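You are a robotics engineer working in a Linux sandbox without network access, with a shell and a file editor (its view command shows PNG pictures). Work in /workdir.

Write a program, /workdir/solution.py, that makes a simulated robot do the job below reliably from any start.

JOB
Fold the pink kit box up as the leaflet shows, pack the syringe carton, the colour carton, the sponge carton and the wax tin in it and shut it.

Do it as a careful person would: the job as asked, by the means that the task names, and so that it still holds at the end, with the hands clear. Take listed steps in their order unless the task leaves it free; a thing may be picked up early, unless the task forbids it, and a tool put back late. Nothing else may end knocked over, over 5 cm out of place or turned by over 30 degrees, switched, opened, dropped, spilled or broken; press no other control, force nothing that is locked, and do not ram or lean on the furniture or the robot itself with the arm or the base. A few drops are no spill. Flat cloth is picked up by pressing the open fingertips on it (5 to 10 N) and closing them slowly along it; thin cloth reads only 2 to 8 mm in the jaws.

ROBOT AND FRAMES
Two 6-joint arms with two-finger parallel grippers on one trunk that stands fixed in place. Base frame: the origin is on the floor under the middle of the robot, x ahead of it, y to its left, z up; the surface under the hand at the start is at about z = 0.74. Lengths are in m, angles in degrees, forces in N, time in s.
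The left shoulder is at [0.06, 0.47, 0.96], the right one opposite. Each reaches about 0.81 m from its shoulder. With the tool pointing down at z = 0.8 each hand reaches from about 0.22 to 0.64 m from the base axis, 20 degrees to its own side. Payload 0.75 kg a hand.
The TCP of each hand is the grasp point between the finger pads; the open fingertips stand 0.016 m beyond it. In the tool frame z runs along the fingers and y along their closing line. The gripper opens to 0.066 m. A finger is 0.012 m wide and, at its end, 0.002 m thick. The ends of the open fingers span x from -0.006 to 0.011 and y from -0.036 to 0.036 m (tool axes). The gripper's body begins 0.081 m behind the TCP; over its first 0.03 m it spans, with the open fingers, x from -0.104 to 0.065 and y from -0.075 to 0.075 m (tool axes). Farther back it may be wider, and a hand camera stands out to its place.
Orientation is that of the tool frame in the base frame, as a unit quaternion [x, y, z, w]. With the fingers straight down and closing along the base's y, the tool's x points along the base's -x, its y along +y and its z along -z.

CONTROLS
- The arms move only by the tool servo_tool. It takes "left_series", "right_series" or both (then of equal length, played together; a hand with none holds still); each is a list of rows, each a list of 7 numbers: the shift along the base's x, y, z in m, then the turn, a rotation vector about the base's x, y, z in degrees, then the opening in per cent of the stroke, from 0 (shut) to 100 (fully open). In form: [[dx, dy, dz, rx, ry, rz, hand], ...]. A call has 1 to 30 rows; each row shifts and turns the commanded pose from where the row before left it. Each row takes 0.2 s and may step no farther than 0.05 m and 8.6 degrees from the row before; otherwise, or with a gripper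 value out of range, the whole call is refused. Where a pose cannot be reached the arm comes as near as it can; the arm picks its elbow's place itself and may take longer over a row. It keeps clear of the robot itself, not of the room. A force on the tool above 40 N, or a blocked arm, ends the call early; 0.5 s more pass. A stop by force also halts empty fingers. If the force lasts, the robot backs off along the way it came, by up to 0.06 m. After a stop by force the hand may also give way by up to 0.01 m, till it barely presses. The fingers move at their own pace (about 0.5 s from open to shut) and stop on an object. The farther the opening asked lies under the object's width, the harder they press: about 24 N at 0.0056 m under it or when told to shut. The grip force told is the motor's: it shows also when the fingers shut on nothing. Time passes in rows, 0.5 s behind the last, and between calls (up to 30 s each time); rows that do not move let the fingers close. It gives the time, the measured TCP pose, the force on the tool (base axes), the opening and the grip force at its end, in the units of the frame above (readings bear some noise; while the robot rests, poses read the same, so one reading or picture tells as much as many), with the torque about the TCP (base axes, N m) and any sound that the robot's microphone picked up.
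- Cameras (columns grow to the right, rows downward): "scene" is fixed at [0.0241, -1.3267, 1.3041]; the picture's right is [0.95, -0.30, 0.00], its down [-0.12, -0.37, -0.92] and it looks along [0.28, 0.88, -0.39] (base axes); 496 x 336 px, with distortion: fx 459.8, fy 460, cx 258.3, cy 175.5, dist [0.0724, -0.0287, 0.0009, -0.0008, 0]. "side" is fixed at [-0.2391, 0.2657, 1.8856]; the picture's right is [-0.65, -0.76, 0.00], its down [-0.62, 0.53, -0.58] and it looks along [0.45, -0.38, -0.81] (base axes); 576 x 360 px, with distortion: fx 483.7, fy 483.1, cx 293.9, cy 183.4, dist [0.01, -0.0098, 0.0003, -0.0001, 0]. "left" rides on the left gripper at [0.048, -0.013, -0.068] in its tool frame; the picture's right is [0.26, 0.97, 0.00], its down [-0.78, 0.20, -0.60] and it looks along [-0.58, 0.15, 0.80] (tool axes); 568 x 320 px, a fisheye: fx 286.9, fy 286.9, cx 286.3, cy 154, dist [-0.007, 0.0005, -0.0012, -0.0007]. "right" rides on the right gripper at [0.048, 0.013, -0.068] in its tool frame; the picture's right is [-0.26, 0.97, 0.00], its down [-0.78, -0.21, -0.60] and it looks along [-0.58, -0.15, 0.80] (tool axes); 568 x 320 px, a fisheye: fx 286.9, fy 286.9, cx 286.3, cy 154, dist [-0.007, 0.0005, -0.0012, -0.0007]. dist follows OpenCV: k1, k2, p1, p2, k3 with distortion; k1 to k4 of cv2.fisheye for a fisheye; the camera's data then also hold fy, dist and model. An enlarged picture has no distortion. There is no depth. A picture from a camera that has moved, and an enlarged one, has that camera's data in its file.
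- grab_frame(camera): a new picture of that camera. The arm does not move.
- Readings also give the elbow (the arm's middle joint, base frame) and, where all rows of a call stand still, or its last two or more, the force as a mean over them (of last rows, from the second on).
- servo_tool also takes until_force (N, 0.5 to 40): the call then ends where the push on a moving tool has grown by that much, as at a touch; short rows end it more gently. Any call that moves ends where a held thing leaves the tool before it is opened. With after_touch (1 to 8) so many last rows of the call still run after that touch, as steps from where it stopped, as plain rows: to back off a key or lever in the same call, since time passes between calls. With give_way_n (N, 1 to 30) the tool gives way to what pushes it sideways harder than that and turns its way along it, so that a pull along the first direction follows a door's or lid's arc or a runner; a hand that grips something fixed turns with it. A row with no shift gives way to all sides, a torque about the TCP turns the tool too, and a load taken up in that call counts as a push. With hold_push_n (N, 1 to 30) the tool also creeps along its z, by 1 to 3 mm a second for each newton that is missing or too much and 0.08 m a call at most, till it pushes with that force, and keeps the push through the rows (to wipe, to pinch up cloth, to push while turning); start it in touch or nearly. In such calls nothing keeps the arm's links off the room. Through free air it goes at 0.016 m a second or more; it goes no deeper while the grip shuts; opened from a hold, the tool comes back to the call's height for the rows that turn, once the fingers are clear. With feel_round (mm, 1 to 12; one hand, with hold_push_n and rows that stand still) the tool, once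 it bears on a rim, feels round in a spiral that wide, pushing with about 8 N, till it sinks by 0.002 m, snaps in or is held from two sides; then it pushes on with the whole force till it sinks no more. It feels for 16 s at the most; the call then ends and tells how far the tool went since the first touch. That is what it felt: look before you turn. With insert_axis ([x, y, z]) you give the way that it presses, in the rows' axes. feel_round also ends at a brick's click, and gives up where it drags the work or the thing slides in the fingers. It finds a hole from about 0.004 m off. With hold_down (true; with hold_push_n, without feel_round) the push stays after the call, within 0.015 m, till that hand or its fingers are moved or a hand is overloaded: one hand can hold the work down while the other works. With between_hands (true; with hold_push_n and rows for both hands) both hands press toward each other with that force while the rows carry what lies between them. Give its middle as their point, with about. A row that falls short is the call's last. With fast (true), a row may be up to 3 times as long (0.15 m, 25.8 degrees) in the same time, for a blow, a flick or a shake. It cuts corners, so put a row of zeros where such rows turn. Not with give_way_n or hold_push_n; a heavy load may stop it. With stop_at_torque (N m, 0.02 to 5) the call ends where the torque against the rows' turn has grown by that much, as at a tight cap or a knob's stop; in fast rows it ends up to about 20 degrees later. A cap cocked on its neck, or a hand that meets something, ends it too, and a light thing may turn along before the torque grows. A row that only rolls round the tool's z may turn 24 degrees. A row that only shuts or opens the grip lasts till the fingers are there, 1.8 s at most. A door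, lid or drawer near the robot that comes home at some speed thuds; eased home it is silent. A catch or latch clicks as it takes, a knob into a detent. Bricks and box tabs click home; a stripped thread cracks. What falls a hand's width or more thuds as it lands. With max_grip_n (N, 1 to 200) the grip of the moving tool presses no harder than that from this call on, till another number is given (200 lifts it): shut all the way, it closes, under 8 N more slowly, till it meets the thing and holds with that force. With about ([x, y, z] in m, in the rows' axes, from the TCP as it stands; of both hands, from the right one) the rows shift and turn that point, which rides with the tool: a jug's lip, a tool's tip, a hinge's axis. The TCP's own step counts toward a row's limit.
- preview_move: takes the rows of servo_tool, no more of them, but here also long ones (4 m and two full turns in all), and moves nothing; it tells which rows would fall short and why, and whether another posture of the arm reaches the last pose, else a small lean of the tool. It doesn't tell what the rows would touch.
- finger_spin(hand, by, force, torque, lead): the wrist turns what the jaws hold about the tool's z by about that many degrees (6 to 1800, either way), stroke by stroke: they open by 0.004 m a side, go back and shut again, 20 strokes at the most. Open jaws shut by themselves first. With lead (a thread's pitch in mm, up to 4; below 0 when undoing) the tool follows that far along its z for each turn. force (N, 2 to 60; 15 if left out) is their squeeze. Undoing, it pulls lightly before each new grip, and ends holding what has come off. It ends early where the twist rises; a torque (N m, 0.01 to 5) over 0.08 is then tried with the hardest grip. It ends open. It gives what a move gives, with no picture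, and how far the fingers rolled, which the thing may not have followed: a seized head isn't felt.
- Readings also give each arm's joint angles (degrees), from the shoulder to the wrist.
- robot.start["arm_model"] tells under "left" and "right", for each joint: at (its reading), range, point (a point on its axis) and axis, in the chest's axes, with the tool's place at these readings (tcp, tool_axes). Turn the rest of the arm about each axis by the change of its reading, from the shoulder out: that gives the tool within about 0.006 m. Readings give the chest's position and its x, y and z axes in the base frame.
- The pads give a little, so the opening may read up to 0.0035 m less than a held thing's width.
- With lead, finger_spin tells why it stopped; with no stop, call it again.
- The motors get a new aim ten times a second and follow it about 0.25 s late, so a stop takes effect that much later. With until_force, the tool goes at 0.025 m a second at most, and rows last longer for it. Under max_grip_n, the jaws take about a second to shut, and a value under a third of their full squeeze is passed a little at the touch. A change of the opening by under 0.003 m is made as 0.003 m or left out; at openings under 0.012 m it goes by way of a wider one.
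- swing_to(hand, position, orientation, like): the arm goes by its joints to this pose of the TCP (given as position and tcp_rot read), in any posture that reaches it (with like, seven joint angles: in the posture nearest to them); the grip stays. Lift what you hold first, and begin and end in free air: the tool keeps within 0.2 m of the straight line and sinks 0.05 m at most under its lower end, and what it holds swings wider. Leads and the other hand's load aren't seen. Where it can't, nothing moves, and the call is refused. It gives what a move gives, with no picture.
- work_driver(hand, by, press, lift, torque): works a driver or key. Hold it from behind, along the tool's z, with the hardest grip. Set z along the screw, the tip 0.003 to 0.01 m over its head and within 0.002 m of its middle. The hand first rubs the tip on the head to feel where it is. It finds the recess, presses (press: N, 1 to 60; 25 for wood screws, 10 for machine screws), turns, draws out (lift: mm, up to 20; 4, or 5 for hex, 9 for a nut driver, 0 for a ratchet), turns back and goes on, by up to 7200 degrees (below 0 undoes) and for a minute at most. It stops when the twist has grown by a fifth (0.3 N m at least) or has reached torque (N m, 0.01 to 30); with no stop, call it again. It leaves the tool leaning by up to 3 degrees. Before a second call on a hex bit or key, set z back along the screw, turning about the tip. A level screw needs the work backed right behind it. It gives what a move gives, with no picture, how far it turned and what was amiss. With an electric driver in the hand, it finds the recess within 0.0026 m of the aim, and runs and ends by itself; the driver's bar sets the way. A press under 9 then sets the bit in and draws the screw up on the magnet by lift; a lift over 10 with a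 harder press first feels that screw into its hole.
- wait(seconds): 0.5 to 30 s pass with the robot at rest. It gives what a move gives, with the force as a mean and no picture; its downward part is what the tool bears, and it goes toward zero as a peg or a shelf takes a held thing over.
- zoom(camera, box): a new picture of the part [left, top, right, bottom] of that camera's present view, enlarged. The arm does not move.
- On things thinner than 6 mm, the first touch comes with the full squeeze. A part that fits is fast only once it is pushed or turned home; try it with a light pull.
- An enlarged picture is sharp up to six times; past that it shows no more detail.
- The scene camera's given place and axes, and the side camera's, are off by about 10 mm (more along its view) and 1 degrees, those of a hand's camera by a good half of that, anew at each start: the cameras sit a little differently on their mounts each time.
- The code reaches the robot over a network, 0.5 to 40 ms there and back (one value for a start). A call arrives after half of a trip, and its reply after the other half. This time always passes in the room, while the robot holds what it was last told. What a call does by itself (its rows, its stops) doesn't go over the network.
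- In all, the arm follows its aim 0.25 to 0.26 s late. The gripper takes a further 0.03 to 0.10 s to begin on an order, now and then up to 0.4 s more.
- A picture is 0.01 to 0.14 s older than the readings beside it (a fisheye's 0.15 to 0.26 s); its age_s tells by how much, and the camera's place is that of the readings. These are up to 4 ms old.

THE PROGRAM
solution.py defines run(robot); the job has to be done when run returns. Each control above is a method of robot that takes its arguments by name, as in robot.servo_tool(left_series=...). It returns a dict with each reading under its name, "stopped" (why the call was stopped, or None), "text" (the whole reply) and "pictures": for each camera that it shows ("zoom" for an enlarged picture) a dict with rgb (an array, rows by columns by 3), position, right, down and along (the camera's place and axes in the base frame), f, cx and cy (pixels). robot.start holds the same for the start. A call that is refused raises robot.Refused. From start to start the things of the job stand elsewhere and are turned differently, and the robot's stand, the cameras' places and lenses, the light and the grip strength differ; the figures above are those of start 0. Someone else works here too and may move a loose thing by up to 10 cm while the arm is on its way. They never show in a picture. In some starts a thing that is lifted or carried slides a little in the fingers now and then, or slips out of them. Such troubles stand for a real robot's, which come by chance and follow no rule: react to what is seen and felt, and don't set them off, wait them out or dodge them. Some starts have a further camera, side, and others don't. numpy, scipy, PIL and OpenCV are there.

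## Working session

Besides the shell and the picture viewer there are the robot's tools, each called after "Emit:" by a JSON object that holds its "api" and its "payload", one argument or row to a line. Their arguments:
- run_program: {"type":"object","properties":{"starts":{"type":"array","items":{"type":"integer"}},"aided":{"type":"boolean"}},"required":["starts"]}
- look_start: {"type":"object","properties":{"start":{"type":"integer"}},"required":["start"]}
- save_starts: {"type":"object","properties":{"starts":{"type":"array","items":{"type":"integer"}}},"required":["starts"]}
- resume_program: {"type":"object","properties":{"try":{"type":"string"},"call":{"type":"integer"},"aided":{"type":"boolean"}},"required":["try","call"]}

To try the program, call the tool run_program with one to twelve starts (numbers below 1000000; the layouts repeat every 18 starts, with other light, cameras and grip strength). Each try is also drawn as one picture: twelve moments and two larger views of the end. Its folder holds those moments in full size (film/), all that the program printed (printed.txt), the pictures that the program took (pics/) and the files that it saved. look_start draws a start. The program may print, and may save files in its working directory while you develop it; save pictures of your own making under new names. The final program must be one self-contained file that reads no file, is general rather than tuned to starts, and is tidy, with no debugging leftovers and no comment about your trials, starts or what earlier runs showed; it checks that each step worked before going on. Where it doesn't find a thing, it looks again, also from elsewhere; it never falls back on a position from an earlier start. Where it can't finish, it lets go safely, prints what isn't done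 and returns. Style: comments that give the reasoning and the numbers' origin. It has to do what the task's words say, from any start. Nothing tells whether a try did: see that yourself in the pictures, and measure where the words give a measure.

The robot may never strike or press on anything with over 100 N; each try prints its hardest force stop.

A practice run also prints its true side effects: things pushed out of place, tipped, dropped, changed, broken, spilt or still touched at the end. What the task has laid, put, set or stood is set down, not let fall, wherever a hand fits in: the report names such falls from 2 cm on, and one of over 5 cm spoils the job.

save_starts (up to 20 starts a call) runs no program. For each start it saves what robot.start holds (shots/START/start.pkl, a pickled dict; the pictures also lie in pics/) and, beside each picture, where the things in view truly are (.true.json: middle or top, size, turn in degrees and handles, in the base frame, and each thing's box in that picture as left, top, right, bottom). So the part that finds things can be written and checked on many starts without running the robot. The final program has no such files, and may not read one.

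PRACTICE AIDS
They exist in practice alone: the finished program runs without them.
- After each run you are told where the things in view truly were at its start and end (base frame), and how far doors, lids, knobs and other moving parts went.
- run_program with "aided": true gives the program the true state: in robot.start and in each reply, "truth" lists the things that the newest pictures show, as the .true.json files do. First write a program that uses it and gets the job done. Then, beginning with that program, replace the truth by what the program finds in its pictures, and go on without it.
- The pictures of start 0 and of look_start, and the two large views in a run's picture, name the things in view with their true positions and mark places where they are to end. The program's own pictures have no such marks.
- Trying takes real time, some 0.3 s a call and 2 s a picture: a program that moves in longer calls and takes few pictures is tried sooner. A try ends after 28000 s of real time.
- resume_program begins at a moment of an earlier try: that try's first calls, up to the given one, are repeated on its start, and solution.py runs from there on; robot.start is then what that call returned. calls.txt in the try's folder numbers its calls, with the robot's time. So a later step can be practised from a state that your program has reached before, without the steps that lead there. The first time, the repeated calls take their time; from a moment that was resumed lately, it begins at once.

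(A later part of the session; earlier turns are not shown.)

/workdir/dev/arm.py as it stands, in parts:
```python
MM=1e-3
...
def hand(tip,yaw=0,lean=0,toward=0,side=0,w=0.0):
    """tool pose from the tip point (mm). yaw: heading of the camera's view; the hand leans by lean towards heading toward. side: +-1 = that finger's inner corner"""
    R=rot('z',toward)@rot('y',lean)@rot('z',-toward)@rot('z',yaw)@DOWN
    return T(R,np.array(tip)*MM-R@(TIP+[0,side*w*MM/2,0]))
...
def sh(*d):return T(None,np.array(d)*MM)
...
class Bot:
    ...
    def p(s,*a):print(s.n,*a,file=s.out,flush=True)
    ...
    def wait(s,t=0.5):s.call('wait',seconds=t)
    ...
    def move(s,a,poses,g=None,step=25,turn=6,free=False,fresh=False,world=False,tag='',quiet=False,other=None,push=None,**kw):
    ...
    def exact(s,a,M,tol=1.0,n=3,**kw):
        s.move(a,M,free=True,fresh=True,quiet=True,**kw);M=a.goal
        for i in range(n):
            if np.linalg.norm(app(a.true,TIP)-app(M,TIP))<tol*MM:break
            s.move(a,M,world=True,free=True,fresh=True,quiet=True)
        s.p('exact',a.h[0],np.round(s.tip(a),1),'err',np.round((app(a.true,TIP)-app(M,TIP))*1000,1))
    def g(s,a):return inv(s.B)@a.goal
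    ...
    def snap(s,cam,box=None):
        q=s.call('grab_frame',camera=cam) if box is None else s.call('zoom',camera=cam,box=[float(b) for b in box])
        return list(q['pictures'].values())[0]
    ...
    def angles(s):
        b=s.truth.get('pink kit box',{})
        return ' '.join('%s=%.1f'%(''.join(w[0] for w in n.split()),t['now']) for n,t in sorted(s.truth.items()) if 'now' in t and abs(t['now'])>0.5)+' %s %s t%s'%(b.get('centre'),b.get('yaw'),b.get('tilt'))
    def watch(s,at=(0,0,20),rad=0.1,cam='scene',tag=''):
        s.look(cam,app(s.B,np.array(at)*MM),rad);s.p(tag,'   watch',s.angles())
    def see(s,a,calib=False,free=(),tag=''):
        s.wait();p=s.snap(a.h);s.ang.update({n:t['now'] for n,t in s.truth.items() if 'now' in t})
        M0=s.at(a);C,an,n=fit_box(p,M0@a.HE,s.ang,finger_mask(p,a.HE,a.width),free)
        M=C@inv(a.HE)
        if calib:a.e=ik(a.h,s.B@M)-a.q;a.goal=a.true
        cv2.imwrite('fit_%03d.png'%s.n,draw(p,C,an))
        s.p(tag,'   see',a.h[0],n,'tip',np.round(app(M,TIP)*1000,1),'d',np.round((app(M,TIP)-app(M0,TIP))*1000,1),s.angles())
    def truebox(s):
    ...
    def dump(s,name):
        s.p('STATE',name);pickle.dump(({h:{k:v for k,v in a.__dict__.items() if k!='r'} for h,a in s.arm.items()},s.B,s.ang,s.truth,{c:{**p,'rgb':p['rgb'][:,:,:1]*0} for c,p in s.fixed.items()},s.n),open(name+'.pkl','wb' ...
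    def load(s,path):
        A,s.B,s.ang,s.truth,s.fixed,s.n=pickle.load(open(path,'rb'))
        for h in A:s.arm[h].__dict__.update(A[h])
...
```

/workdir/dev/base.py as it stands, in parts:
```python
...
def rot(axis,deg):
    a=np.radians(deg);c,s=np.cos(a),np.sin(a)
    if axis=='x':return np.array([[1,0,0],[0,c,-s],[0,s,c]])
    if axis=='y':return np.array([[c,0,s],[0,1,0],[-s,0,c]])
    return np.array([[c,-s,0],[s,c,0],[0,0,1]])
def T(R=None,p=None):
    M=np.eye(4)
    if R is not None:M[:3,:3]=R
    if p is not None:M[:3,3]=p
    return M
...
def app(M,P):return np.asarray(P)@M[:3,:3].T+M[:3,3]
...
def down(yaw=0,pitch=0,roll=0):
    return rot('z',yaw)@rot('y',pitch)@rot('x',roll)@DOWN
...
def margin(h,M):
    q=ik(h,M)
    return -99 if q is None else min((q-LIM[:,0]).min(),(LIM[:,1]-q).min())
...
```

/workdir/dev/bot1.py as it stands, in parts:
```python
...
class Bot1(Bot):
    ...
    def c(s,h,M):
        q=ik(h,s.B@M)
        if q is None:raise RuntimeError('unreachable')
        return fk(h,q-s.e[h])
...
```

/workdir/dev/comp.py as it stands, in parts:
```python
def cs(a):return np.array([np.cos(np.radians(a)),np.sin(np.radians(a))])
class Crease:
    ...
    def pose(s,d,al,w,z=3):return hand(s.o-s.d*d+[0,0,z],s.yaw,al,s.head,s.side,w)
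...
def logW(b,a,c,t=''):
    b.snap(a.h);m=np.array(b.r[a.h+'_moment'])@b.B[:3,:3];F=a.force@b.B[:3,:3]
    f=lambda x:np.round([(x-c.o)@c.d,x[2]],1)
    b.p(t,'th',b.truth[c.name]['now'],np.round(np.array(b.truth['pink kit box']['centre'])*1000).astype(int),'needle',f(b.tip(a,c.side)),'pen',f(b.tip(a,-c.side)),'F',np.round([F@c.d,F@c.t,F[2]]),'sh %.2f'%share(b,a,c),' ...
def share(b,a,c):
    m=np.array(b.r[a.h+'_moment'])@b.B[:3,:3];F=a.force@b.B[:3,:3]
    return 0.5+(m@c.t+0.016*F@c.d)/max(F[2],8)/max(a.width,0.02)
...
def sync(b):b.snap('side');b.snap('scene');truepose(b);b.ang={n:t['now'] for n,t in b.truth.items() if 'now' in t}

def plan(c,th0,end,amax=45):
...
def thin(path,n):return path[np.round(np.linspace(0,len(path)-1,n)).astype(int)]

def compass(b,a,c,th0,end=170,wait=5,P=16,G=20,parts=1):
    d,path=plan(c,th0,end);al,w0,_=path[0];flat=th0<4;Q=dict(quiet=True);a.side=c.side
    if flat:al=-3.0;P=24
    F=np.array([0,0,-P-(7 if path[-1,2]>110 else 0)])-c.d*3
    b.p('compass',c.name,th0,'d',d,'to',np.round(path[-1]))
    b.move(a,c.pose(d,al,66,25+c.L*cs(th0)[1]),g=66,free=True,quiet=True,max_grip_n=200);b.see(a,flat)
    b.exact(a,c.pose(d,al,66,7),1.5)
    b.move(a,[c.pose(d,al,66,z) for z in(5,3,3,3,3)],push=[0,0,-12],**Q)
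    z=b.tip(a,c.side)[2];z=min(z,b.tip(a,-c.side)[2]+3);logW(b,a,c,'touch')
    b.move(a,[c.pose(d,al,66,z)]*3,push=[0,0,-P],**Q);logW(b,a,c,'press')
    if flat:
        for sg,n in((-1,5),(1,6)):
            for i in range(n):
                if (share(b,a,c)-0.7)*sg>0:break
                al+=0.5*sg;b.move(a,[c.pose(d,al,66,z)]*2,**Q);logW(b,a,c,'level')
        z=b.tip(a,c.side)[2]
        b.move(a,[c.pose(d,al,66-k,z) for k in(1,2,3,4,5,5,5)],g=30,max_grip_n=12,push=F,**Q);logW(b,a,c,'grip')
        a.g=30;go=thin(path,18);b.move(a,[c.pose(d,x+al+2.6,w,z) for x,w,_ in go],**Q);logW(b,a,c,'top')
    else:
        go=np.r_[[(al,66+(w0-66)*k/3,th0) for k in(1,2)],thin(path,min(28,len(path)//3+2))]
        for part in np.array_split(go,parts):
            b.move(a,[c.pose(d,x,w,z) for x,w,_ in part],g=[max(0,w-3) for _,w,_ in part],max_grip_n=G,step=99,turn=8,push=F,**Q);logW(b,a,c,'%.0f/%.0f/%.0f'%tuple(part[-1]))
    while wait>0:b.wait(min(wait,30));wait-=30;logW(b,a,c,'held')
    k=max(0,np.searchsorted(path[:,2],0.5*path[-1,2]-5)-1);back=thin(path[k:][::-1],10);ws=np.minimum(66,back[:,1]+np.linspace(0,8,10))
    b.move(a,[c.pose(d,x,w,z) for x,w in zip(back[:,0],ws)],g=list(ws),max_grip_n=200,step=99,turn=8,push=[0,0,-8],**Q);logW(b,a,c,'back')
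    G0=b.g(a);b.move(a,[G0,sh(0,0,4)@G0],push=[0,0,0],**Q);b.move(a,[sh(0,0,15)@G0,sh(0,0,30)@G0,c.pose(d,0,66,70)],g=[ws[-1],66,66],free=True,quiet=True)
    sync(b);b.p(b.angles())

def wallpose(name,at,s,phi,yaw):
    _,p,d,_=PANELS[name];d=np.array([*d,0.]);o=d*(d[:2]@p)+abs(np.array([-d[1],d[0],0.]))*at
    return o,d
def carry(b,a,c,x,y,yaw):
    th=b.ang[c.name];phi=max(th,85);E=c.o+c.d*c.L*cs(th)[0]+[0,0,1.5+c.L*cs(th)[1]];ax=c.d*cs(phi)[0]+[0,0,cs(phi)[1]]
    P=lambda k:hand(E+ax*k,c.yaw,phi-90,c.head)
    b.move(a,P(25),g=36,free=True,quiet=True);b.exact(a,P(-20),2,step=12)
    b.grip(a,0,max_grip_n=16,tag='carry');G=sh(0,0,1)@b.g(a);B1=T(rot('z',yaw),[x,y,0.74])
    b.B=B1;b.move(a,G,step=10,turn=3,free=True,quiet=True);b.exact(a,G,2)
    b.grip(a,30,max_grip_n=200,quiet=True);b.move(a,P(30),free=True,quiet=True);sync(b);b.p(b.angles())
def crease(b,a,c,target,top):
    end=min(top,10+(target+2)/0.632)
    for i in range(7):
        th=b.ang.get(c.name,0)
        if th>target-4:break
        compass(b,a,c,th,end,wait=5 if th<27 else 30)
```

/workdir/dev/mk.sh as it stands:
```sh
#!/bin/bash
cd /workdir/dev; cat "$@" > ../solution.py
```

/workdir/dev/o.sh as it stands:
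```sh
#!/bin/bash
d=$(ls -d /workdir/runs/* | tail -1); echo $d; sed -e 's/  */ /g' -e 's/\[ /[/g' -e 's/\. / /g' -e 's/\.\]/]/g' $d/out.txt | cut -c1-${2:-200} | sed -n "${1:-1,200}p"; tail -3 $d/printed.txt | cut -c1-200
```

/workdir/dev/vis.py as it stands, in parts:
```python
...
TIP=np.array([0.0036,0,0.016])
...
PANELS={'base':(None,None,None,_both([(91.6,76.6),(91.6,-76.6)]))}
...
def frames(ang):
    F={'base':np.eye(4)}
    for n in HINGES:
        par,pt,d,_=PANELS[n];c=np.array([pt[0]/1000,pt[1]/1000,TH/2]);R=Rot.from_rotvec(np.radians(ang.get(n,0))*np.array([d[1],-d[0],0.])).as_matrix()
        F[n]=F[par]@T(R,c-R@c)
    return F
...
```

Emit:
{"api": "resume_program", "payload": {
  "try": "029_start4",
  "call": 113,
  "aided": true
}}

```text
start 4: the program ran to its end; ended at 335 s after 114 calls; force stops 2, the hardest at 44 N; side effects: kit box is still touched; picture: runs/030_start4/film.png
truly, at the start (base frame, m): pink kit box middle [0.4, -0.085, 0.741], turned 175.0 degrees; syringe carton middle [0.437, 0.173, 0.749], turned -162.0 degrees; pink kit box inside top [0.4, -0.087, 0.743], turned 175.0 degrees; colour carton middle [0.324, 0.275, 0.749], turned -94.0 degrees; sponge carton middle [0.541, 0.097, 0.749], turned -90.0 degrees; wax tin middle [0.625, 0.196, 0.749], turned 97.0 degrees; pink kit box right side middle [0.285, -0.075, 0.741], turned to 0.0 degrees (shut 90.0, open 0.0); pink kit box right back ear middle [0.277, -0.174, 0.741], turned to 0.0 degrees (shut 90.0, open 0.0); pink kit box back wall middle [0.391, -0.185, 0.741], turned to -0.0 degrees (shut 90.0, open 0.0); pink kit box front wall middle [0.409, 0.014, 0.741], turned to -0.0 degrees (shut 90.0, open 0.0); pink kit box right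 front ear middle [0.295, 0.027, 0.741], turned to -0.0 degrees (shut 90.0, open 0.0); pink kit box wall top middle [0.412, 0.041, 0.741], turned to -0.0 degrees (shut 90.0, open 0.0); pink kit box left side middle [0.515, -0.096, 0.741], turned to 0.0 degrees (shut 90.0, open 0.0); pink kit box inner wall middle [0.414, 0.068, 0.741], turned to 0.0 degrees (shut 90.0, open 0.0); pink kit box right lid wing middle [0.278, -0.274, 0.741], turned to 0.0 degrees (shut 90.0, open 0.0); pink kit box lid middle [0.383, -0.28, 0.741], turned to 0.0 degrees (shut 90.0, open 0.0)
truly, at the end (base frame, m): pink kit box middle [0.376, -0.1, 0.869], turned -177.0 degrees; syringe carton middle [0.437, 0.173, 0.749], turned -162.0 degrees; pink kit box inside top [0.375, -0.102, 0.87], turned -177.0 degrees; colour carton middle [0.324, 0.275, 0.749], turned -94.0 degrees; sponge carton middle [0.541, 0.097, 0.749], turned -90.0 degrees; wax tin middle [0.625, 0.196, 0.749], turned 97.0 degrees; pink kit box right side middle [0.314, -0.102, 0.796], turned to 86.8 degrees (shut 90.0, open 0.0); pink kit box right back ear middle [0.315, -0.201, 0.792], turned to -12.0 degrees (shut 90.0, open 0.0); pink kit box back wall middle [0.379, -0.2, 0.87], turned to -1.0 degrees (shut 90.0, open 0.0); pink kit box right front ear middle [0.309, -0.001, 0.789], turned to -12.0 degrees (shut 90.0, open 0.0); pink kit box front wall middle [0.373, 0.0, 0.868], turned to 0.1 degrees (shut 90.0, open 0.0); pink kit box left side middle [0.396, -0.098, 0.964], turned to 82.8 degrees (shut 90.0, open 0.0); pink kit box wall top middle [0.373, 0.027, 0.868], turned to -0.1 degrees (shut 90.0, open 0.0); pink kit box right lid wing middle [0.337, -0.3, 0.776], turned to 0.3 degrees (shut 90.0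, open 0.0); pink kit box left back ear middle [0.402, -0.197, 0.97], turned to -11.4 degrees (shut 90.0, open 0.0); pink kit box lid middle [0.383, -0.295, 0.87], turned to -0.1 degrees (shut 90.0, open 0.0)
truly, parts that move: pink kit box right side turns from 90 (shut) to 0 (open) degrees: 0 at the start, 0 to 146.5 on the way, 86.8 at the end; pink kit box right back ear turns from 90 (shut) to 0 (open) degrees: 0 at the start, -27.9 to 0.1 on the way, -12 at the end; pink kit box back wall turns from 90 (shut) to 0 (open) degrees: -0 at the start, -1 to 0.1 on the way, -1 at the end; pink kit box front wall turns from 90 (shut) to 0 (open) degrees: -0 at the start, -0 to 0.2 on the way, 0.1 at the end; pink kit box right front ear turns from 90 (shut) to 0 (open) degrees: -0 at the start, -27.9 to 0.2 on the way, -12 at the end; pink kit box wall top turns from 90 (shut) to 0 (open) degrees: -0 at the start, -0.1 to -0 on the way, -0.1 at the end; pink kit box left side turns from 90 (shut) to 0 (open) degrees: 0 at the start, 0 to 145 on the way, 82.8 at the end; pink kit box inner wall turns from 90 (shut) to 0 (open) degrees: 0 at the start, 0 to 0 on the way, -0 at the end
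```

```bash
cd /workdir/dev; ./o.sh | grep -v -e exact -e " see" -e touch -e back
```

```text
/workdir/runs/030_start4
113 compass left side 77.3 d 39.5 to [45 21 149]
125 press th 77.3 [366 -88 741] needle [-39 5.1] pen [21.8 27.5] F [3 3 9] sh 0.84 w 64.8 G 0.1 
126 r tip [61.4 -28.4 17.3] err [1.8 1.6 5 ] F [0 -1 5] w 18.1 G 1.9 stopped in row 28 (right hand): the held thing left the tool; the comm
127 45/21/149 th 145.0 [364 -90 741] needle [-36.5 10.8] pen [-23.9 23.9] F [0 -1 5] sh -0.08 w 18.1 G 1.9 stopped in row 28 (r
129 held th 139.9 [363 -90 741] needle [-34.9 12.7] pen [-22.4 25.8] F [1 -1 3] sh 0.22 w 18.1 G 0.6 
136 lbe=-11.5 lfe=-11.4 ls=83.6 [0.362, -0.09, 0.742] 173.0 t0
141 carry r tip [92.3 0.2 25.2] err [-2.7 0.2 -2.7] F [-1 -0 1] w 6.7 G 0.2 
154 lbe=-11.5 lfe=-11.4 ls=83.7 [0.392, -0.105, 0.742] -180.0 t0
154 STATE s1
154 compass right side 0.0 d 14.0 to [27 58 38]
168 press th 0.0 [392 -105 742] needle [-14.1 4 ] pen [51.3 1 ] F [-5 -6 11] sh -0.06 w 65.5 G 0.1 
170 level th 0.0 [392 -105 741] needle [-13.8 3.6] pen [52 0.8] F [-1 -1 20] sh 1.04 w 65.9 G 0.1 
172 grip th 0.1 [391 -105 741] needle [-13.1 3.5] pen [47.1 1 ] F [5 -0 25] sh 1.02 w 60.3 G 11.0 
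174 top th 37.8 [391 -105 741] needle [-13.4 3.9] pen [37.5 29.6] F [8 5 30] sh 0.89 w 57.0 G 11.2 
176 held th 37.8 [392 -105 741] needle [-13.7 3.9] pen [37.1 29.6] F [7 4 31] sh 0.82 w 57.0 G 11.0 
177 r tip [-106.1 -33.6 19.3] err [4.2 -3.6 11.5] F [-1 -1 8] w 65.1 G 0.0 stopped in row 2 (right hand): the force on the tool passed its limit 
183 lbe=-11.5 lfe=-11.4 ls=83.5 rs=17.5 [0.392, -0.105, 0.742] -179.0 t0
183 compass right side 17.5 d 17.5 to [45 49 80]
193 press th 17.5 [392 -105 741] needle [-16.3 3.6] pen [49.6 2.6] F [-1 -4 8] sh 1.17 w 65.9 G 0.1 
194 r tip [-94.1 -33.8 20.7] err [-2.4 -3.8 -0.3] F [-0 -0 5] w 45.9 G 0.0 stopped in row 25 (right hand): the held thing left the tool; the comm
195 45/49/80 th 33.1 [406 -106 741] needle [-13.7 4.4] pen [18.7 36.9] F [0 0 5] sh 0.46 w 45.9 G 0.0 stopped in row 25 (r
197 held th 33.1 [407 -106 742] needle [-14.9 4.4] pen [17.8 37.1] F [-1 -1 5] sh 0.41 w 46.2 G 0.0 
204 lbe=-11.5 lfe=-11.4 ls=83.0 rs=33.1 [0.41, -0.103, 0.742] 180.0 t0
204 compass right side 33.1 d 24.0 to [45 13 149]
216 press th 33.1 [410 -103 741] needle [-21.8 3.6] pen [44.1 2.7] F [-2 -0 11] sh 1.06 w 65.9 G 0.7 
218 45/13/149 th 142.9 [409 -103 741] needle [-19.5 3.7] pen [-11.2 12.1] F [11 7 32] sh 0.55 w 11.8 G 14.3 
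220 held th 146.5 [411 -102 741] needle [-21.5 3.8] pen [-13.9 11.4] F [6 3 33] sh -0.07 w 10.7 G 7.9 
221 r tip [-76.5 -32.7 11.2] err [19.1 -2.7 -3 ] F [-0 1 -0] w 17.8 G 1.5 stopped in row 1 (right hand): the force on the tool passed its limit 
227 bw=-1.0 lbe=-11.4 lfe=-11.4 ls=82.8 rbe=-12.0 rfe=-12.0 rs=86.8 [0.376, -0.1, 0.869] -177.0 t64
227 STATE s2
```

```bash
cd /workdir/dev
python3 - <<'EOF'
s=open('comp.py').read()
i=s.index('def compass');j=s.index('def wallpose')
s=s[:i]+'''
def compass(b,a,c,th0,end=170,wait=5,G=20):
    d,path=plan(c,th0,end);al,w0,_=path[0];flat=th0<4;Q=dict(quiet=True);a.side=c.side
    P=22 if flat else 19 if path[-1,2]>110 else 14
    if flat:al=-3.0
    F=np.array([0,0,-P-2])-c.d*2;H=lambda lean:dict(hold_push_n=float(P*cs(lean)[0]),hold_down=True,quiet=True)
    b.p('compass',c.name,th0,'d',d,'to',np.round(path[-1]))
    b.move(a,c.pose(d,al,66,25+c.L*cs(th0)[1]),g=66,free=True,quiet=True,max_grip_n=200);b.see(a,flat)
    b.exact(a,c.pose(d,al,66,7),1.5)
    b.move(a,[c.pose(d,al,66,z) for z in(5,3,3,3,3)],push=F,**Q)
    b.move(a,[c.pose(d,al,66,3)]*3,**H(0));logW(b,a,c,'press')
    if flat:
        for sg,n in((-1,5),(1,6)):
            for i in range(n):
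                if (share(b,a,c)-0.7)*sg>0:break
                al+=0.5*sg;b.move(a,[c.pose(d,al,66,3)]*2,**H(0));logW(b,a,c,'level')
        b.move(a,[c.pose(d,al,66-k,3) for k in(1,2,3,4,5,5,5)],g=30,max_grip_n=12,**H(0));logW(b,a,c,'grip')
        a.g=30;go=thin(path,18);b.move(a,[c.pose(d,x+al+2.6,w,3) for x,w,_ in go],**H(15));logW(b,a,c,'top')
    else:
        go=np.r_[[(al,66+(w0-66)*k/3,th0) for k in(1,2)],thin(path,min(36,len(path)//3+2))];k=np.searchsorted(go[:,0],30)
        for part,lean in((go[:k],10),(go[k:],42)):
            r=b.move(a,[c.pose(d,x,w,3) for x,w,_ in part],g=[max(0,w-3) for _,w,_ in part],max_grip_n=G,step=99,turn=8,**H(lean));logW(b,a,c,'%.0f/%.0f/%.0f'%tuple(part[-1]))
            if r['stopped']:break
    while wait>0:b.wait(min(wait,30));wait-=30;logW(b,a,c,'held')
    G0=b.g(a);w=a.width*1000;ws=np.linspace(w,66,int((66-w)/8)+3)[1:];out=lambda x,k=0:G0@sh(0,-c.side*(x-w)/2,-k)
    a.g=w;b.move(a,[out(x) for x in ws],g=list(ws),max_grip_n=200,push=a.F*0.4,**Q);logW(b,a,c,'open')
    a.k=1;b.move(a,[out(66,2),out(66,5)],push=[0,0,0],**Q);b.move(a,[out(66,50),c.pose(d,0,66,80)],free=True,quiet=True)
    sync(b);b.p(b.angles())
'''+s[j:]
open('comp.py','w').write(s)
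EOF
cat > e21.py <<'EOF'
def main(b):
    b.load('/workdir/runs/030_start4/s1.pkl');R,L=b.R,b.L
    crease(b,R,Crease('right side',46.7,-30,90),86,150);b.dump('s2')
    crease(b,R,Crease('left lid wing',39,-205,90),98,168);b.dump('s3')
    crease(b,R,Crease('lid flap',37.5,0,0),90,168);b.dump('s4')
EOF
./mk.sh base.py vis.py arm.py comp.py e21.py
```

```text
(no output)
```

Emit:
{"api": "resume_program", "payload": {
  "try": "030_start4",
  "call": 154,
  "aided": true
}}

```text
start 4: the program ran to its end; ended at 528 s after 210 calls; force stops 0; side effects: none; picture: runs/031_start4/film.png
truly, at the start (base frame, m): pink kit box middle [0.4, -0.085, 0.741], turned 175.0 degrees; syringe carton middle [0.437, 0.173, 0.749], turned -162.0 degrees; pink kit box inside top [0.4, -0.087, 0.743], turned 175.0 degrees; colour carton middle [0.324, 0.275, 0.749], turned -94.0 degrees; sponge carton middle [0.541, 0.097, 0.749], turned -90.0 degrees; wax tin middle [0.625, 0.196, 0.749], turned 97.0 degrees; pink kit box right side middle [0.285, -0.075, 0.741], turned to 0.0 degrees (shut 90.0, open 0.0); pink kit box right back ear middle [0.277, -0.174, 0.741], turned to 0.0 degrees (shut 90.0, open 0.0); pink kit box back wall middle [0.391, -0.185, 0.741], turned to -0.0 degrees (shut 90.0, open 0.0); pink kit box front wall middle [0.409, 0.014, 0.741], turned to -0.0 degrees (shut 90.0, open 0.0); pink kit box right front ear middle [0.295, 0.027, 0.741], turned to -0.0 degrees (shut 90.0, open 0.0); pink kit box wall top middle [0.412, 0.041, 0.741], turned to -0.0 degrees (shut 90.0, open 0.0); pink kit box left side middle [0.515, -0.096, 0.741], turned to 0.0 degrees (shut 90.0, open 0.0); pink kit box inner wall middle [0.414,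 0.068, 0.741], turned to 0.0 degrees (shut 90.0, open 0.0); pink kit box right lid wing middle [0.278, -0.274, 0.741], turned to 0.0 degrees (shut 90.0, open 0.0); pink kit box lid middle [0.383, -0.28, 0.741], turned to 0.0 degrees (shut 90.0, open 0.0)
truly, at the end (base frame, m): pink kit box middle [0.409, -0.085, 0.742], turned -179.0 degrees; syringe carton middle [0.437, 0.173, 0.749], turned -162.0 degrees; pink kit box inside top [0.409, -0.086, 0.743], turned -179.0 degrees; colour carton middle [0.324, 0.275, 0.749], turned -94.0 degrees; sponge carton middle [0.541, 0.097, 0.749], turned -90.0 degrees; wax tin middle [0.625, 0.196, 0.749], turned 97.0 degrees; pink kit box lid flap middle [0.411, -0.351, 0.761], turned to 90.8 degrees (shut 90.0, open 0.0); pink kit box lid middle [0.411, -0.28, 0.741], turned to 0.0 degrees (shut 90.0, open 0.0); pink kit box left lid wing middle [0.496, -0.282, 0.759], turned to 94.8 degrees (shut 90.0, open 0.0); pink kit box right lid wing middle [0.306, -0.284, 0.742], turned to 0.1 degrees (shut 90.0, open 0.0); pink kit box back wall middle [0.41, -0.185, 0.742], turned to -0.0 degrees (shut 90.0, open 0.0); pink kit box left back ear middle [0.509, -0.183, 0.764], turned to -11.4 degrees (shut 90.0, open 0.0); pink kit box right back ear middle [0.303, -0.181, 0.765], turned to -34.2 degrees (shut 90.0, open 0.0); pink kit box inner wall middle [0.407, 0.069, 0.741], turned to 0.0 degrees (shut 90.0, open 0.0); pink kit box wall top middle [0.407, 0.042, 0.741], turned to -0.0 degrees (shut 90.0, open 0.0); pink kit box right side middle [0.317, -0.086, 0.765], turned to 90.2 degrees (shut 90.0, open 0.0)
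truly, parts that move: pink kit box right side turns from 90 (shut) to 0 (open) degrees: 0 at the start, 0 to 154.8 on the way, 90.2 at the end; pink kit box right back ear turns from 90 (shut) to 0 (open) degrees: 0 at the start, -61.8 to 0.1 on the way, -34.2 at the end; pink kit box back wall turns from 90 (shut) to 0 (open) degrees: -0 at the start, -0.6 to 0.1 on the way, -0 at the end; pink kit box front wall turns from 90 (shut) to 0 (open) degrees: -0 at the start, -0 to 0.2 on the way, 0.1 at the end; pink kit box right front ear turns from 90 (shut) to 0 (open) degrees: -0 at the start, -61.8 to 0.2 on the way, -34.2 at the end; pink kit box wall top turns from 90 (shut) to 0 (open) degrees: -0 at the start, -0 to -0 on the way, -0 at the end; pink kit box left side turns from 90 (shut) to 0 (open) degrees: 0 at the start, 0 to 145 on the way, 83.1 at the end; pink kit box inner wall turns from 90 (shut) to 0 (open) degrees: 0 at the start, 0 to 0 on the way, 0 at the end
```

```bash
cd /workdir/dev; ./o.sh | grep -v -e exact -e " see" -e touch -e open -e level | sed 's/lbe=.*lfe=[^ ]* //'
```

```text
/workdir/runs/031_start4
154 compass right side 0.0 d 14.0 to [27 58 38]
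169 press th 0.0 [392 -105 742] needle [-12.9 3.7] pen [52.6 0.8] F [-2 -4 17] sh -0.00 w 65.5 G 0.0 
173 grip th 0.2 [392 -105 741] needle [-12.7 3.5] pen [46.8 1 ] F [1 -1 20] sh 1.01 w 59.6 G 10.6 
175 top th 37.2 [392 -105 741] needle [-12.8 4 ] pen [37.4 29.3] F [6 5 28] sh 0.93 w 56.2 G 11.9 
177 held th 37.2 [392 -105 741] needle [-13 4.1] pen [37.1 29.4] F [6 4 26] sh 0.90 w 56.2 G 11.6 
184 ls=83.5 rs=17.1 [0.393, -0.104, 0.742] -180.0 t0
184 compass right side 17.1 d 17.5 to [45 50 79]
197 press th 17.1 [393 -104 741] needle [-18.3 3.5] pen [47.6 2.2] F [-1 -2 10] sh 1.14 w 65.9 G 0.0 
199 29/55/59 th 59.2 [392 -105 741] needle [-15 4.1] pen [31.4 30.3] F [5 3 18] sh 0.87 w 53.3 G 4.1 
200 r tip [-97 -33.1 19.7] err [-5.2 -3.1 -0.7] F [1 0 4] w 44.8 G 2.5 stopped in row 7 (right hand): the held thing left the tool; the comma
201 45/50/79 th 64.5 [399 -106 741] needle [-11.6 5.1] pen [22.3 34.4] F [-1 -0 4] sh 0.53 w 44.8 G 2.5 stopped in row 7 (ri
203 held th 63.9 [400 -105 741] needle [-11.4 5 ] pen [22.6 34.2] F [0 -0 3] sh 0.53 w 44.8 G 1.1 
210 ls=83.2 rs=32.9 [0.403, -0.105, 0.742] 180.0 t0
210 compass right side 32.9 d 23.5 to [45 13 149]
223 press th 32.9 [403 -105 741] needle [-23.8 3.4] pen [42.1 1.8] F [-1 -3 21] sh 0.99 w 65.9 G 0.3 
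225 30/46/83 th 89.0 [402 -105 741] needle [-22.4 3.8] pen [14.1 24 ] F [5 4 24] sh 1.01 w 41.8 G 0.1 
226 r tip [-76 -33.6 10.8] err [-3.4 -3.6 3.3] F [-3 -0 5] w 10.4 G 3.6 stopped in row 20 (right hand): the held thing left the tool; the comm
227 45/13/149 th 139.5 [402 -105 741] needle [-19.2 7.1] pen [-12 14.6] F [3 0 5] sh 0.26 w 10.4 G 3.6 stopped in row 20 (r
229 held th 135.6 [403 -104 741] needle [-18.6 8.8] pen [-11.9 15.7] F [0 1 4] sh 0.05 w 9.6 G 1.5 
236 ls=83.2 rbe=-4.4 rfe=-4.3 rs=79.0 [0.405, -0.103, 0.742] -180.0 t0
236 compass right side 79.0 d 41.0 to [45 22 149]
249 press th 79.0 [405 -103 741] needle [-39.5 3.8] pen [20.3 25.5] F [5 2 23] sh 0.91 w 63.6 G 0.1 
251 29/54/94 th 96.2 [405 -103 741] needle [-39 3.7] pen [5.5 27.9] F [4 3 24] sh 0.89 w 50.7 G 0.1 
253 45/22/149 th 150.4 [405 -103 741] needle [-40 3.7] pen [-26.2 17.6] F [6 2 24] sh 0.19 w 19.6 G 4.6 
255 held th 154.8 [406 -103 741] needle [-40.1 3.7] pen [-28 15.7] F [4 2 24] sh -0.16 w 17.0 G 0.0 
262 ls=83.1 rbe=-34.3 rfe=-34.2 rs=90.5 [0.411, -0.101, 0.742] -179.0 t0
262 STATE s2
262 compass left lid wing 0.0 d 22.0 to [27 56 45]
275 press th 0.0 [411 -101 742] needle [-23.9 2.7] pen [41.5 -0.5] F [1 1 22] sh -0.07 w 65.5 G 0.0 
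281 grip th 0.8 [411 -101 742] needle [-24.4 2 ] pen [39.1 0 ] F [5 -0 20] sh 1.09 w 63.6 G 11.0 
283 top th 48.9 [411 -101 742] needle [-22.6 3.4] pen [27.9 29.9] F [4 -0 25] sh 0.79 w 57.0 G 10.1 
285 held th 48.2 [411 -101 742] needle [-21.6 3.5] pen [27.8 29.6] F [3 0 24] sh 0.69 w 55.9 G 9.9 
292 llw=24.3 ls=83.1 rbe=-34.3 rfe=-34.2 rs=90.4 [0.411, -0.101, 0.742] -180.0 t0
292 compass left lid wing 24.3 d 26.5 to [45 10 159]
303 press th 24.3 [411 -101 742] needle [-27.4 2.1] pen [38 0.7] F [2 1 20] sh 0.97 w 65.5 G 0.1 
305 29/48/78 th 84.9 [411 -101 742] needle [-24.2 3.8] pen [13.8 25.4] F [-1 -0 22] sh 0.96 w 43.7 G 0.0 
307 45/10/159 th 160.7 [410 -101 742] needle [-24 4.3] pen [-18.5 9.8] F [6 1 23] sh -1.13 w 7.8 G 18.9 
309 held th 160.7 [410 -101 742] needle [-24.2 4.2] pen [-18.7 9.7] F [8 3 23] sh -0.70 w 7.8 G 18.9 
316 llw=94.8 ls=83.1 rbe=-34.3 rfe=-34.2 rs=90.3 [0.406, -0.102, 0.742] -180.0 t0
316 STATE s3
316 compass lid flap 0.1 d 23.5 to [27 56 47]
325 press th 0.1 [406 -102 742] needle [-23.6 2.2] pen [42.2 -0.8] F [0 4 20] sh 1.06 w 65.9 G 0.1 
331 grip th 0.6 [406 -102 742] needle [-23.4 2 ] pen [37.6 -0.7] F [2 2 22] sh 1.01 w 61.1 G 11.1 
333 top th 47.2 [406 -102 742] needle [-25.4 1.4] pen [23.7 25.6] F [1 -1 25] sh 0.78 w 54.8 G 9.0 
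335 held th 46.5 [406 -102 742] needle [-23.7 1.1] pen [23.9 25 ] F [3 -1 27] sh 0.73 w 53.3 G 9.7 
342 llw=94.8 ls=83.1 lf=23.0 rbe=-34.3 rfe=-34.2 rs=90.3 [0.406, -0.103, 0.742] -180.0 t0
342 compass lid flap 23.0 d 27.5 to [45 13 155]
351 press th 23.0 [406 -103 742] needle [-26.2 2 ] pen [39.6 0.7] F [1 2 20] sh 1.01 w 65.9 G 0.1 
353 30/47/80 th 77.2 [406 -103 742] needle [-25.4 0.9] pen [13.5 23.2] F [3 -3 24] sh 0.72 w 44.8 G 2.3 
355 45/13/155 th 157.7 [406 -105 742] needle [-22.8 -0.1] pen [-17.6 5.1] F [5 -3 22] sh -0.16 w 7.4 G 10.3 
357 held th 152.5 [406 -105 742] needle [-22.7 -0.1] pen [-15.9 6.7] F [7 -4 24] sh 0.11 w 9.6 G 0.0 
364 llw=94.8 ls=83.1 lf=90.8 rbe=-34.2 rfe=-34.2 rs=90.2 [0.409, -0.085, 0.742] -179.0 t0
364 STATE s4
```

```bash
cd /workdir/dev
cat > ear.py <<'EOF'
def pin(b,a,at,yaw,lean,toward,P=22):
    H=lambda z:hand((*at,z),yaw,lean,toward);a.side=0
    b.move(a,H(70),g=0,free=True,quiet=True);b.move(a,H(10),free=True,quiet=True)
    b.move(a,[H(z) for z in(7,5,4,4,4,4)],push=[0,0,-P-2],quiet=True)
    b.move(a,[H(4)]*3,hold_push_n=float(P*cs(lean)[0]),hold_down=True,tag='pin')
def unpin(b,a):
    G=b.g(a);a.k=1;b.move(a,[G,sh(0,0,2)@G,sh(0,0,5)@G],push=[0,0,0],quiet=True);b.move(a,sh(0,0,80)@G,free=True,quiet=True)
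def earpose(b,name,th,R,gap=0,s=33,h=17):
    par,pt,d,_=PANELS[name];F=frames({**b.ang,name:th})[name]
    E=app(F,np.array([np.sign(pt[0])*136.4,pt[1]+d[1]*s,0])*MM);n=F[:3,2]
    C=np.array([[x,y,16-k] for k in(0,h) for x in(-1.35-0.36*k,8.5+0.2*k) for y in(-2.1-0.44*k,2.1+0.44*k)])*MM
    mid=C[4:].mean(0);nh=np.r_[n[:2],0]/np.linalg.norm(n[:2]);E[2]=min(E[2],0.048)
    return T(R,E-R@mid-nh*(((C-mid)@R.T@n).max()+gap*MM))
def ear(b,a,name,R,end=138,wait=15):
    th0=b.ang.get(name,0);P=lambda th,gap=0:earpose(b,name,th,R,gap)
    b.move(a,sh(0,0,45)@P(th0,9),g=0,free=True,quiet=True);b.see(a,False)
    b.move(a,P(th0,9),step=15,free=True,tag='down')
    b.move(a,[P(t) for t in np.linspace(th0,end,20)],tag='swept');b.snap(a.h);b.p(b.angles());b.wait(wait)
    b.move(a,[P(t) for t in np.linspace(end,65,8)],quiet=True);b.move(a,sh(0,0,45)@P(65),quiet=True);sync(b);b.p(b.angles())
EOF
cat > e22.py <<'EOF'
def main(b):
    b.load('/workdir/runs/031_start4/s2.pkl');R,L=b.R,b.L
    b.move(R,hand((-30,-170,120),90,0),free=True,quiet=True);b.move(R,hand((-30,-170,120),-90,0),free=True,quiet=True)
    b.move(L,hand((-20,150,130),-90,25,90),free=True,quiet=True);b.see(L,True);b.move(L,hand((0,90,110),0,30,90),free=True,quiet=True);b.see(L)
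    pin(b,L,(0,55),0,30,90);sync(b);b.p(b.angles())
    for n in('right back ear','left back ear'):ear(b,R,n,down(-90))
    b.watch((0,-30,40),0.2,'side')
    unpin(b,L);b.move(L,hand((0,160,110),0,30,90),free=True,quiet=True)
    b.move(R,hand((0,-100,110),0,30,-90),free=True,quiet=True);pin(b,R,(0,-45),0,30,-90);sync(b);b.dump('s1')
    for n in('right front ear','left front ear'):ear(b,L,n,hand((0,0,0),0,25,120)[:3,:3])
    b.watch((0,30,40),0.2,'side');b.dump('s2')
EOF
./mk.sh base.py vis.py arm.py comp.py ear.py e22.py
```

```text
(no output)
```

Emit:
{"api": "resume_program", "payload": {
  "try": "031_start4",
  "call": 262,
  "aided": true
}}

```text
start 4: the program ran to its end; ended at 569 s after 89 calls; force stops 0; side effects: kit box is still touched; picture: runs/032_start4/film.png
truly, at the start (base frame, m): pink kit box middle [0.4, -0.085, 0.741], turned 175.0 degrees; syringe carton middle [0.437, 0.173, 0.749], turned -162.0 degrees; pink kit box inside top [0.4, -0.087, 0.743], turned 175.0 degrees; colour carton middle [0.324, 0.275, 0.749], turned -94.0 degrees; sponge carton middle [0.541, 0.097, 0.749], turned -90.0 degrees; wax tin middle [0.625, 0.196, 0.749], turned 97.0 degrees; pink kit box right side middle [0.285, -0.075, 0.741], turned to 0.0 degrees (shut 90.0, open 0.0); pink kit box right back ear middle [0.277, -0.174, 0.741], turned to 0.0 degrees (shut 90.0, open 0.0); pink kit box back wall middle [0.391, -0.185, 0.741], turned to -0.0 degrees (shut 90.0, open 0.0); pink kit box front wall middle [0.409, 0.014, 0.741], turned to -0.0 degrees (shut 90.0, open 0.0); pink kit box right front ear middle [0.295, 0.027, 0.741], turned to -0.0 degrees (shut 90.0, open 0.0); pink kit box wall top middle [0.412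, 0.041, 0.741], turned to -0.0 degrees (shut 90.0, open 0.0); pink kit box left side middle [0.515, -0.096, 0.741], turned to 0.0 degrees (shut 90.0, open 0.0); pink kit box inner wall middle [0.414, 0.068, 0.741], turned to 0.0 degrees (shut 90.0, open 0.0); pink kit box right lid wing middle [0.278, -0.274, 0.741], turned to 0.0 degrees (shut 90.0, open 0.0); pink kit box lid middle [0.383, -0.28, 0.741], turned to 0.0 degrees (shut 90.0, open 0.0)
truly, at the end (base frame, m): pink kit box middle [0.419, -0.096, 0.741], turned -177.0 degrees; syringe carton middle [0.437, 0.173, 0.749], turned -162.0 degrees; pink kit box inside top [0.419, -0.097, 0.743], turned -177.0 degrees; colour carton middle [0.324, 0.275, 0.749], turned -94.0 degrees; sponge carton middle [0.541, 0.097, 0.749], turned -90.0 degrees; wax tin middle [0.625, 0.196, 0.749], turned 97.0 degrees; pink kit box back wall middle [0.425, -0.196, 0.741], turned to 0.0 degrees (shut 90.0, open 0.0); pink kit box left front ear middle [0.507, 0.012, 0.765], turned to -1.8 degrees (shut 90.0, open 0.0); pink kit box left back ear middle [0.52, -0.189, 0.765], turned to -2.5 degrees (shut 90.0, open 0.0); pink kit box right back ear middle [0.331, -0.201, 0.765], turned to -1.6 degrees (shut 90.0, open 0.0); pink kit box left side middle [0.512, -0.09, 0.765], turned to 83.7 degrees (shut 90.0, open 0.0); pink kit box right side middle [0.326, -0.101, 0.765], turned to 87.3 degrees (shut 90.0, open 0.0); pink kit box front wall middle [0.412, 0.004, 0.742], turned to 1.0 degrees (shut 90.0, open 0.0); pink kit box wall top middle [0.411, 0.031, 0.742], turned to 0.7 degrees (shut 90.0, open 0.0); pink kit box inner wall middle [0.409, 0.058, 0.744], turned to 1.1 degrees (shut 90.0, open 0.0); pink kit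 box lid middle [0.43, -0.291, 0.742], turned to -0.0 degrees (shut 90.0, open 0.0)
truly, parts that move: pink kit box right side turns from 90 (shut) to 0 (open) degrees: 0 at the start, 0 to 154.8 on the way, 87.3 at the end; pink kit box right back ear turns from 90 (shut) to 0 (open) degrees: 0 at the start, -61.8 to 3.6 on the way, -1.6 at the end; pink kit box back wall turns from 90 (shut) to 0 (open) degrees: -0 at the start, -0.2 to 0.8 on the way, 0 at the end; pink kit box front wall turns from 90 (shut) to 0 (open) degrees: -0 at the start, -3.1 to 1.1 on the way, 1 at the end; pink kit box right front ear turns from 90 (shut) to 0 (open) degrees: -0 at the start, -61.8 to 126.1 on the way, 74.4 at the end; pink kit box wall top turns from 90 (shut) to 0 (open) degrees: -0 at the start, -0 to 0.9 on the way, 0.7 at the end; pink kit box left side turns from 90 (shut) to 0 (open) degrees: 0 at the start, 0 to 132.6 on the way, 83.7 at the end; pink kit box inner wall turns from 90 (shut) to 0 (open) degrees: 0 at the start, 0 to 1.7 on the way, 1.1 at the end
```

```bash
cd /workdir/dev; ./o.sh
```

```text
/workdir/runs/032_start4
270 see l 370 tip [-24 151 125.8] d [1.4 -0.6 2.3] lbe=-11.4 lfe=-11.4 ls=83.1 rbe=-34.3 rfe=-34.2 rs=90.5 [0.411, -0.101, 0.742] -179.0 t0
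274 see l 261 tip [1.4 93.2 105.3] d [1 1.2 -0.5] lbe=-11.4 lfe=-11.4 ls=83.1 rbe=-34.3 rfe=-34.2 rs=90.5 [0.411, -0.101, 0.742] -179.0 t0
280 pin l tip [-4.1 55.9 2.7] err [-4.1 0.9 -1.3] F [6 -10 20] w 0.0 G 21.8 
282 lbe=-11.4 lfe=-11.4 ls=83.1 rbe=-34.3 rfe=-34.2 rs=90.5 [0.411, -0.101, 0.741] -179.0 t0
286 see r 54 tip [-131.7 -87.1 71.8] d [-0.3 0.1 -1.2] lbe=-11.4 lfe=-11.4 ls=83.1 rbe=-34.3 rfe=-34.2 rs=90.5 [0.411, -0.101, 0.741] -179.0 t0
288 down r tip [-131 -85.4 28.5] err [-1.5 0.3 -0.9] F [1 1 1] w 0.0 G 23.6 
289 swept r tip [-58.9 -60 27.2] err [-1 -2.5 -1.9] F [-3 -2 1] w 0.0 G 23.6 
290 fw=1.1 lbe=-11.4 lfe=-11.4 ls=83.1 rbe=-1.3 rfe=-34.1 rs=131.8 [0.42, -0.092, 0.741] -175.0 t0
295 fw=1.1 lbe=-11.4 lfe=-11.4 ls=83.1 rbe=-1.5 rfe=-34.1 rs=90.8 [0.42, -0.092, 0.741] -175.0 t0
299 see r 63 tip [128.7 -94.7 66.3] d [2.2 6.3 0.8] fw=1.1 lbe=-11.4 lfe=-11.4 ls=83.1 rbe=-1.5 rfe=-34.1 rs=90.6 [0.42, -0.092, 0.741] -175.0 t0
301 down r tip [126 -101.8 26.6] err [1.2 -1.9 -1.4] F [1 -0 1] w 0.0 G 23.3 
302 swept r tip [65.2 -61.5 32.3] err [1.2 -4 1.3] F [-2 -3 1] w 0.0 G 23.4 
303 fw=1.0 lfe=-11.4 ls=132.6 rbe=-1.5 rfe=-34.1 rs=90.6 [0.419, -0.091, 0.741] -176.0 t0
308 fw=1.0 lbe=1.6 lfe=-11.4 ls=84.1 rbe=-1.5 rfe=-34.1 rs=90.6 [0.419, -0.091, 0.741] -176.0 t0
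309 watch fw=1.0 lbe=1.6 lfe=-11.4 ls=83.9 rbe=-1.5 rfe=-34.1 rs=90.6 [0.419, -0.091, 0.741] -176.0 t0
322 pin r tip [-3 -45.3 2.9] err [-3 -0.3 -1.1] F [4 4 21] w 0.0 G 23.0 
324 STATE s1
328 see l 211 tip [-126.5 80.2 77 ] d [1.3 -0.2 0.9] fw=1.0 lbe=1.6 lfe=-11.4 ls=83.6 rbe=-1.6 rfe=-34.1 rs=90.6 [0.418, -0.09, 0.741] -175.0 t0
330 down l tip [-129.7 82.4 30.3] err [-2.6 1.4 -0.5] F [0 -1 1] w 0.0 G 22.4 
331 swept l tip [-52.3 60.2 26.6] err [3.3 7.6 -3.8] F [-4 10 5] w 0.0 G 22.8 
332 lbe=1.6 lfe=-11.4 ls=83.6 rbe=-1.6 rfe=118.7 rs=92.2 [0.418, -0.091, 0.741] -175.0 t0
337 lbe=1.6 lfe=-11.4 ls=83.6 rbe=-1.6 rfe=74.5 rs=87.3 [0.418, -0.091, 0.741] -175.0 t0
341 see l 79 tip [126.3 99.3 70.5] d [-0.3 1.8 2.1] lbe=1.6 lfe=-11.4 ls=83.6 rbe=-1.6 rfe=74.5 rs=87.3 [0.418, -0.091, 0.741] -175.0 t0
343 down l tip [129 98.2 28.3] err [3.6 2.9 -1.2] F [0 -0 1] w 0.0 G 22.4 
344 swept l tip [89.8 71.8 33.8] err [22.9 20.2 1.5] F [-1 13 5] w 0.0 G 22.3 
345 bw=0.8 fw=-3.0 iw=1.7 lbe=1.6 lfe=14.8 ls=106.6 rbe=-1.6 rfe=74.5 rs=87.3 wt=0.9 [0.418, -0.092, 0.743] -176.0 t1
350 fw=1.0 iw=1.1 lbe=-2.5 lfe=-1.8 ls=83.7 rbe=-1.6 rfe=74.4 rs=87.3 wt=0.7 [0.419, -0.096, 0.741] -177.0 t0
351 watch fw=1.0 iw=1.1 lbe=-2.5 lfe=-1.8 ls=83.7 rbe=-1.6 rfe=74.4 rs=87.3 wt=0.7 [0.419, -0.096, 0.741] -177.0 t0
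351 STATE s2
```

```bash
cd /workdir/dev
python3 - <<'EOF'
s=open('ear.py').read()
s=s[:s.index('def earpose')]+'''
def earpose(b,name,th,yaw,w,gap=0):
    par,pt,d,poly=PANELS[name];su=np.sign(pt[0]);F=frames({par:min(90,b.ang[par]+3),name:th})[name];s=abs(poly[:,1]).max()*1000-73.3-15
    E=app(F,np.array([su*102,pt[1]+d[1]*s,0])*MM);n=F[:3,2];E[2]=np.clip(E[2],0.011,0.014)
    R=rot('y',-su*np.clip((th-70)*0.25,0,15))@hand((0,0,0),yaw,28,90*d[1])[:3,:3];side=np.sign(R[0,1]*su)
    C=np.array([[x,side*(w/2+y),16] for x in(-1.35,8.5) for y in(0,2.1)])*MM
    mid=C.mean(0);nh=np.r_[n[:2],0]/np.linalg.norm(n[:2])
    return T(R,E-R@mid-nh*(((C-mid)@R.T@n).max()+gap*MM))
def ear(b,a,name,yaw,end=138,wait=15):
    th0=b.ang.get(name,0);W=lambda th:float(np.clip(40-th*0.3,26,50));P=lambda th,gap=0:earpose(b,name,th,yaw,W(th),gap)
    b.move(a,sh(0,0,60)@P(th0,9),g=W(th0),free=True,quiet=True);b.see(a,False)
    b.move(a,P(th0,9),step=15,free=True,quiet=True)
    for ts in(np.linspace(th0,60,10),np.linspace(66,end,10)):
        b.move(a,[P(t) for t in ts],g=[W(t) for t in ts],tag='swept');b.snap(a.h);b.snap('side');b.p(b.angles())
    b.wait(wait)
    b.move(a,[P(t) for t in np.linspace(end,62,8)],quiet=True);b.move(a,sh(0,0,60)@P(62),quiet=True);sync(b);b.p(b.angles())
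'''
open('ear.py','w').write(s)
s=open('arm.py').read()
s=s.replace("np.round((app(M,TIP)-app(M0,TIP))*1000,1),s.angles())","np.round((app(M,TIP)-app(M0,TIP))*1000,1))")
open('arm.py','w').write(s)
EOF
sed -i 's/ear(b,R,n,down(-90))/ear(b,R,n,-90)/; s/ear(b,L,n,hand((0,0,0),0,25,120)\[:3,:3\])/ear(b,L,n,-90)/' e22.py
./mk.sh base.py vis.py arm.py comp.py ear.py e22.py
python3 - <<'EOF'
exec(open('/workdir/solution.py').read())
class b:ang={'left side':85,'right side':85}
for bx,by in((0.41,-0.1),(0.385,-0.1),(0.33,-0.1)):
  B=T(None,[bx,by,0.74]);print(bx)
  for h,e in(('right','back'),('left','front')):
    for sd in('right','left'):
      for yaw in(90,-90):print(' ',h,sd,yaw,[int(margin(h,B@earpose(b,f'{sd} {e} ear',t,yaw,30))) for t in(-20,0,45,90,140)])
EOF
```

```text
0.41
  right right 90 [46, 46, 43, 38, 33]
  right right -90 [46, 45, 43, 38, 33]
  right left 90 [27, 29, 32, 34, 33]
  right left -90 [27, 29, 32, 34, 33]
  left right 90 [32, 31, 27, 21, 12]
  left right -90 [31, 31, 27, 20, 11]
  left left 90 [9, 13, 16, 17, 13]
  left left -90 [8, 12, 16, 16, 12]
0.385
  right right 90 [42, 44, 45, 41, 35]
  right right -90 [42, 44, 45, 41, 35]
  right left 90 [30, 32, 35, 37, 36]
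  right left -90 [30, 32, 35, 37, 35]
  left right 90 [33, 33, 30, 23, 15]
  left right -90 [33, 33, 29, 23, 14]
  left left 90 [14, 17, 20, 20, 16]
  left left -90 [13, 16, 19, 19, 15]
0.33
  right right 90 [33, 35, 40, 45, 40]
  right right -90 [33, 34, 39, 45, 40]
  right left 90 [37, 38, 41, 42, 40]
  right left -90 [36, 38, 40, 42, 40]
  left right 90 [37, 36, 34, 28, 21]
  left right -90 [36, 36, 33, 28, 20]
  left left 90 [21, 24, 26, 25, 21]
  left left -90 [21, 23, 26, 25, 21]
```

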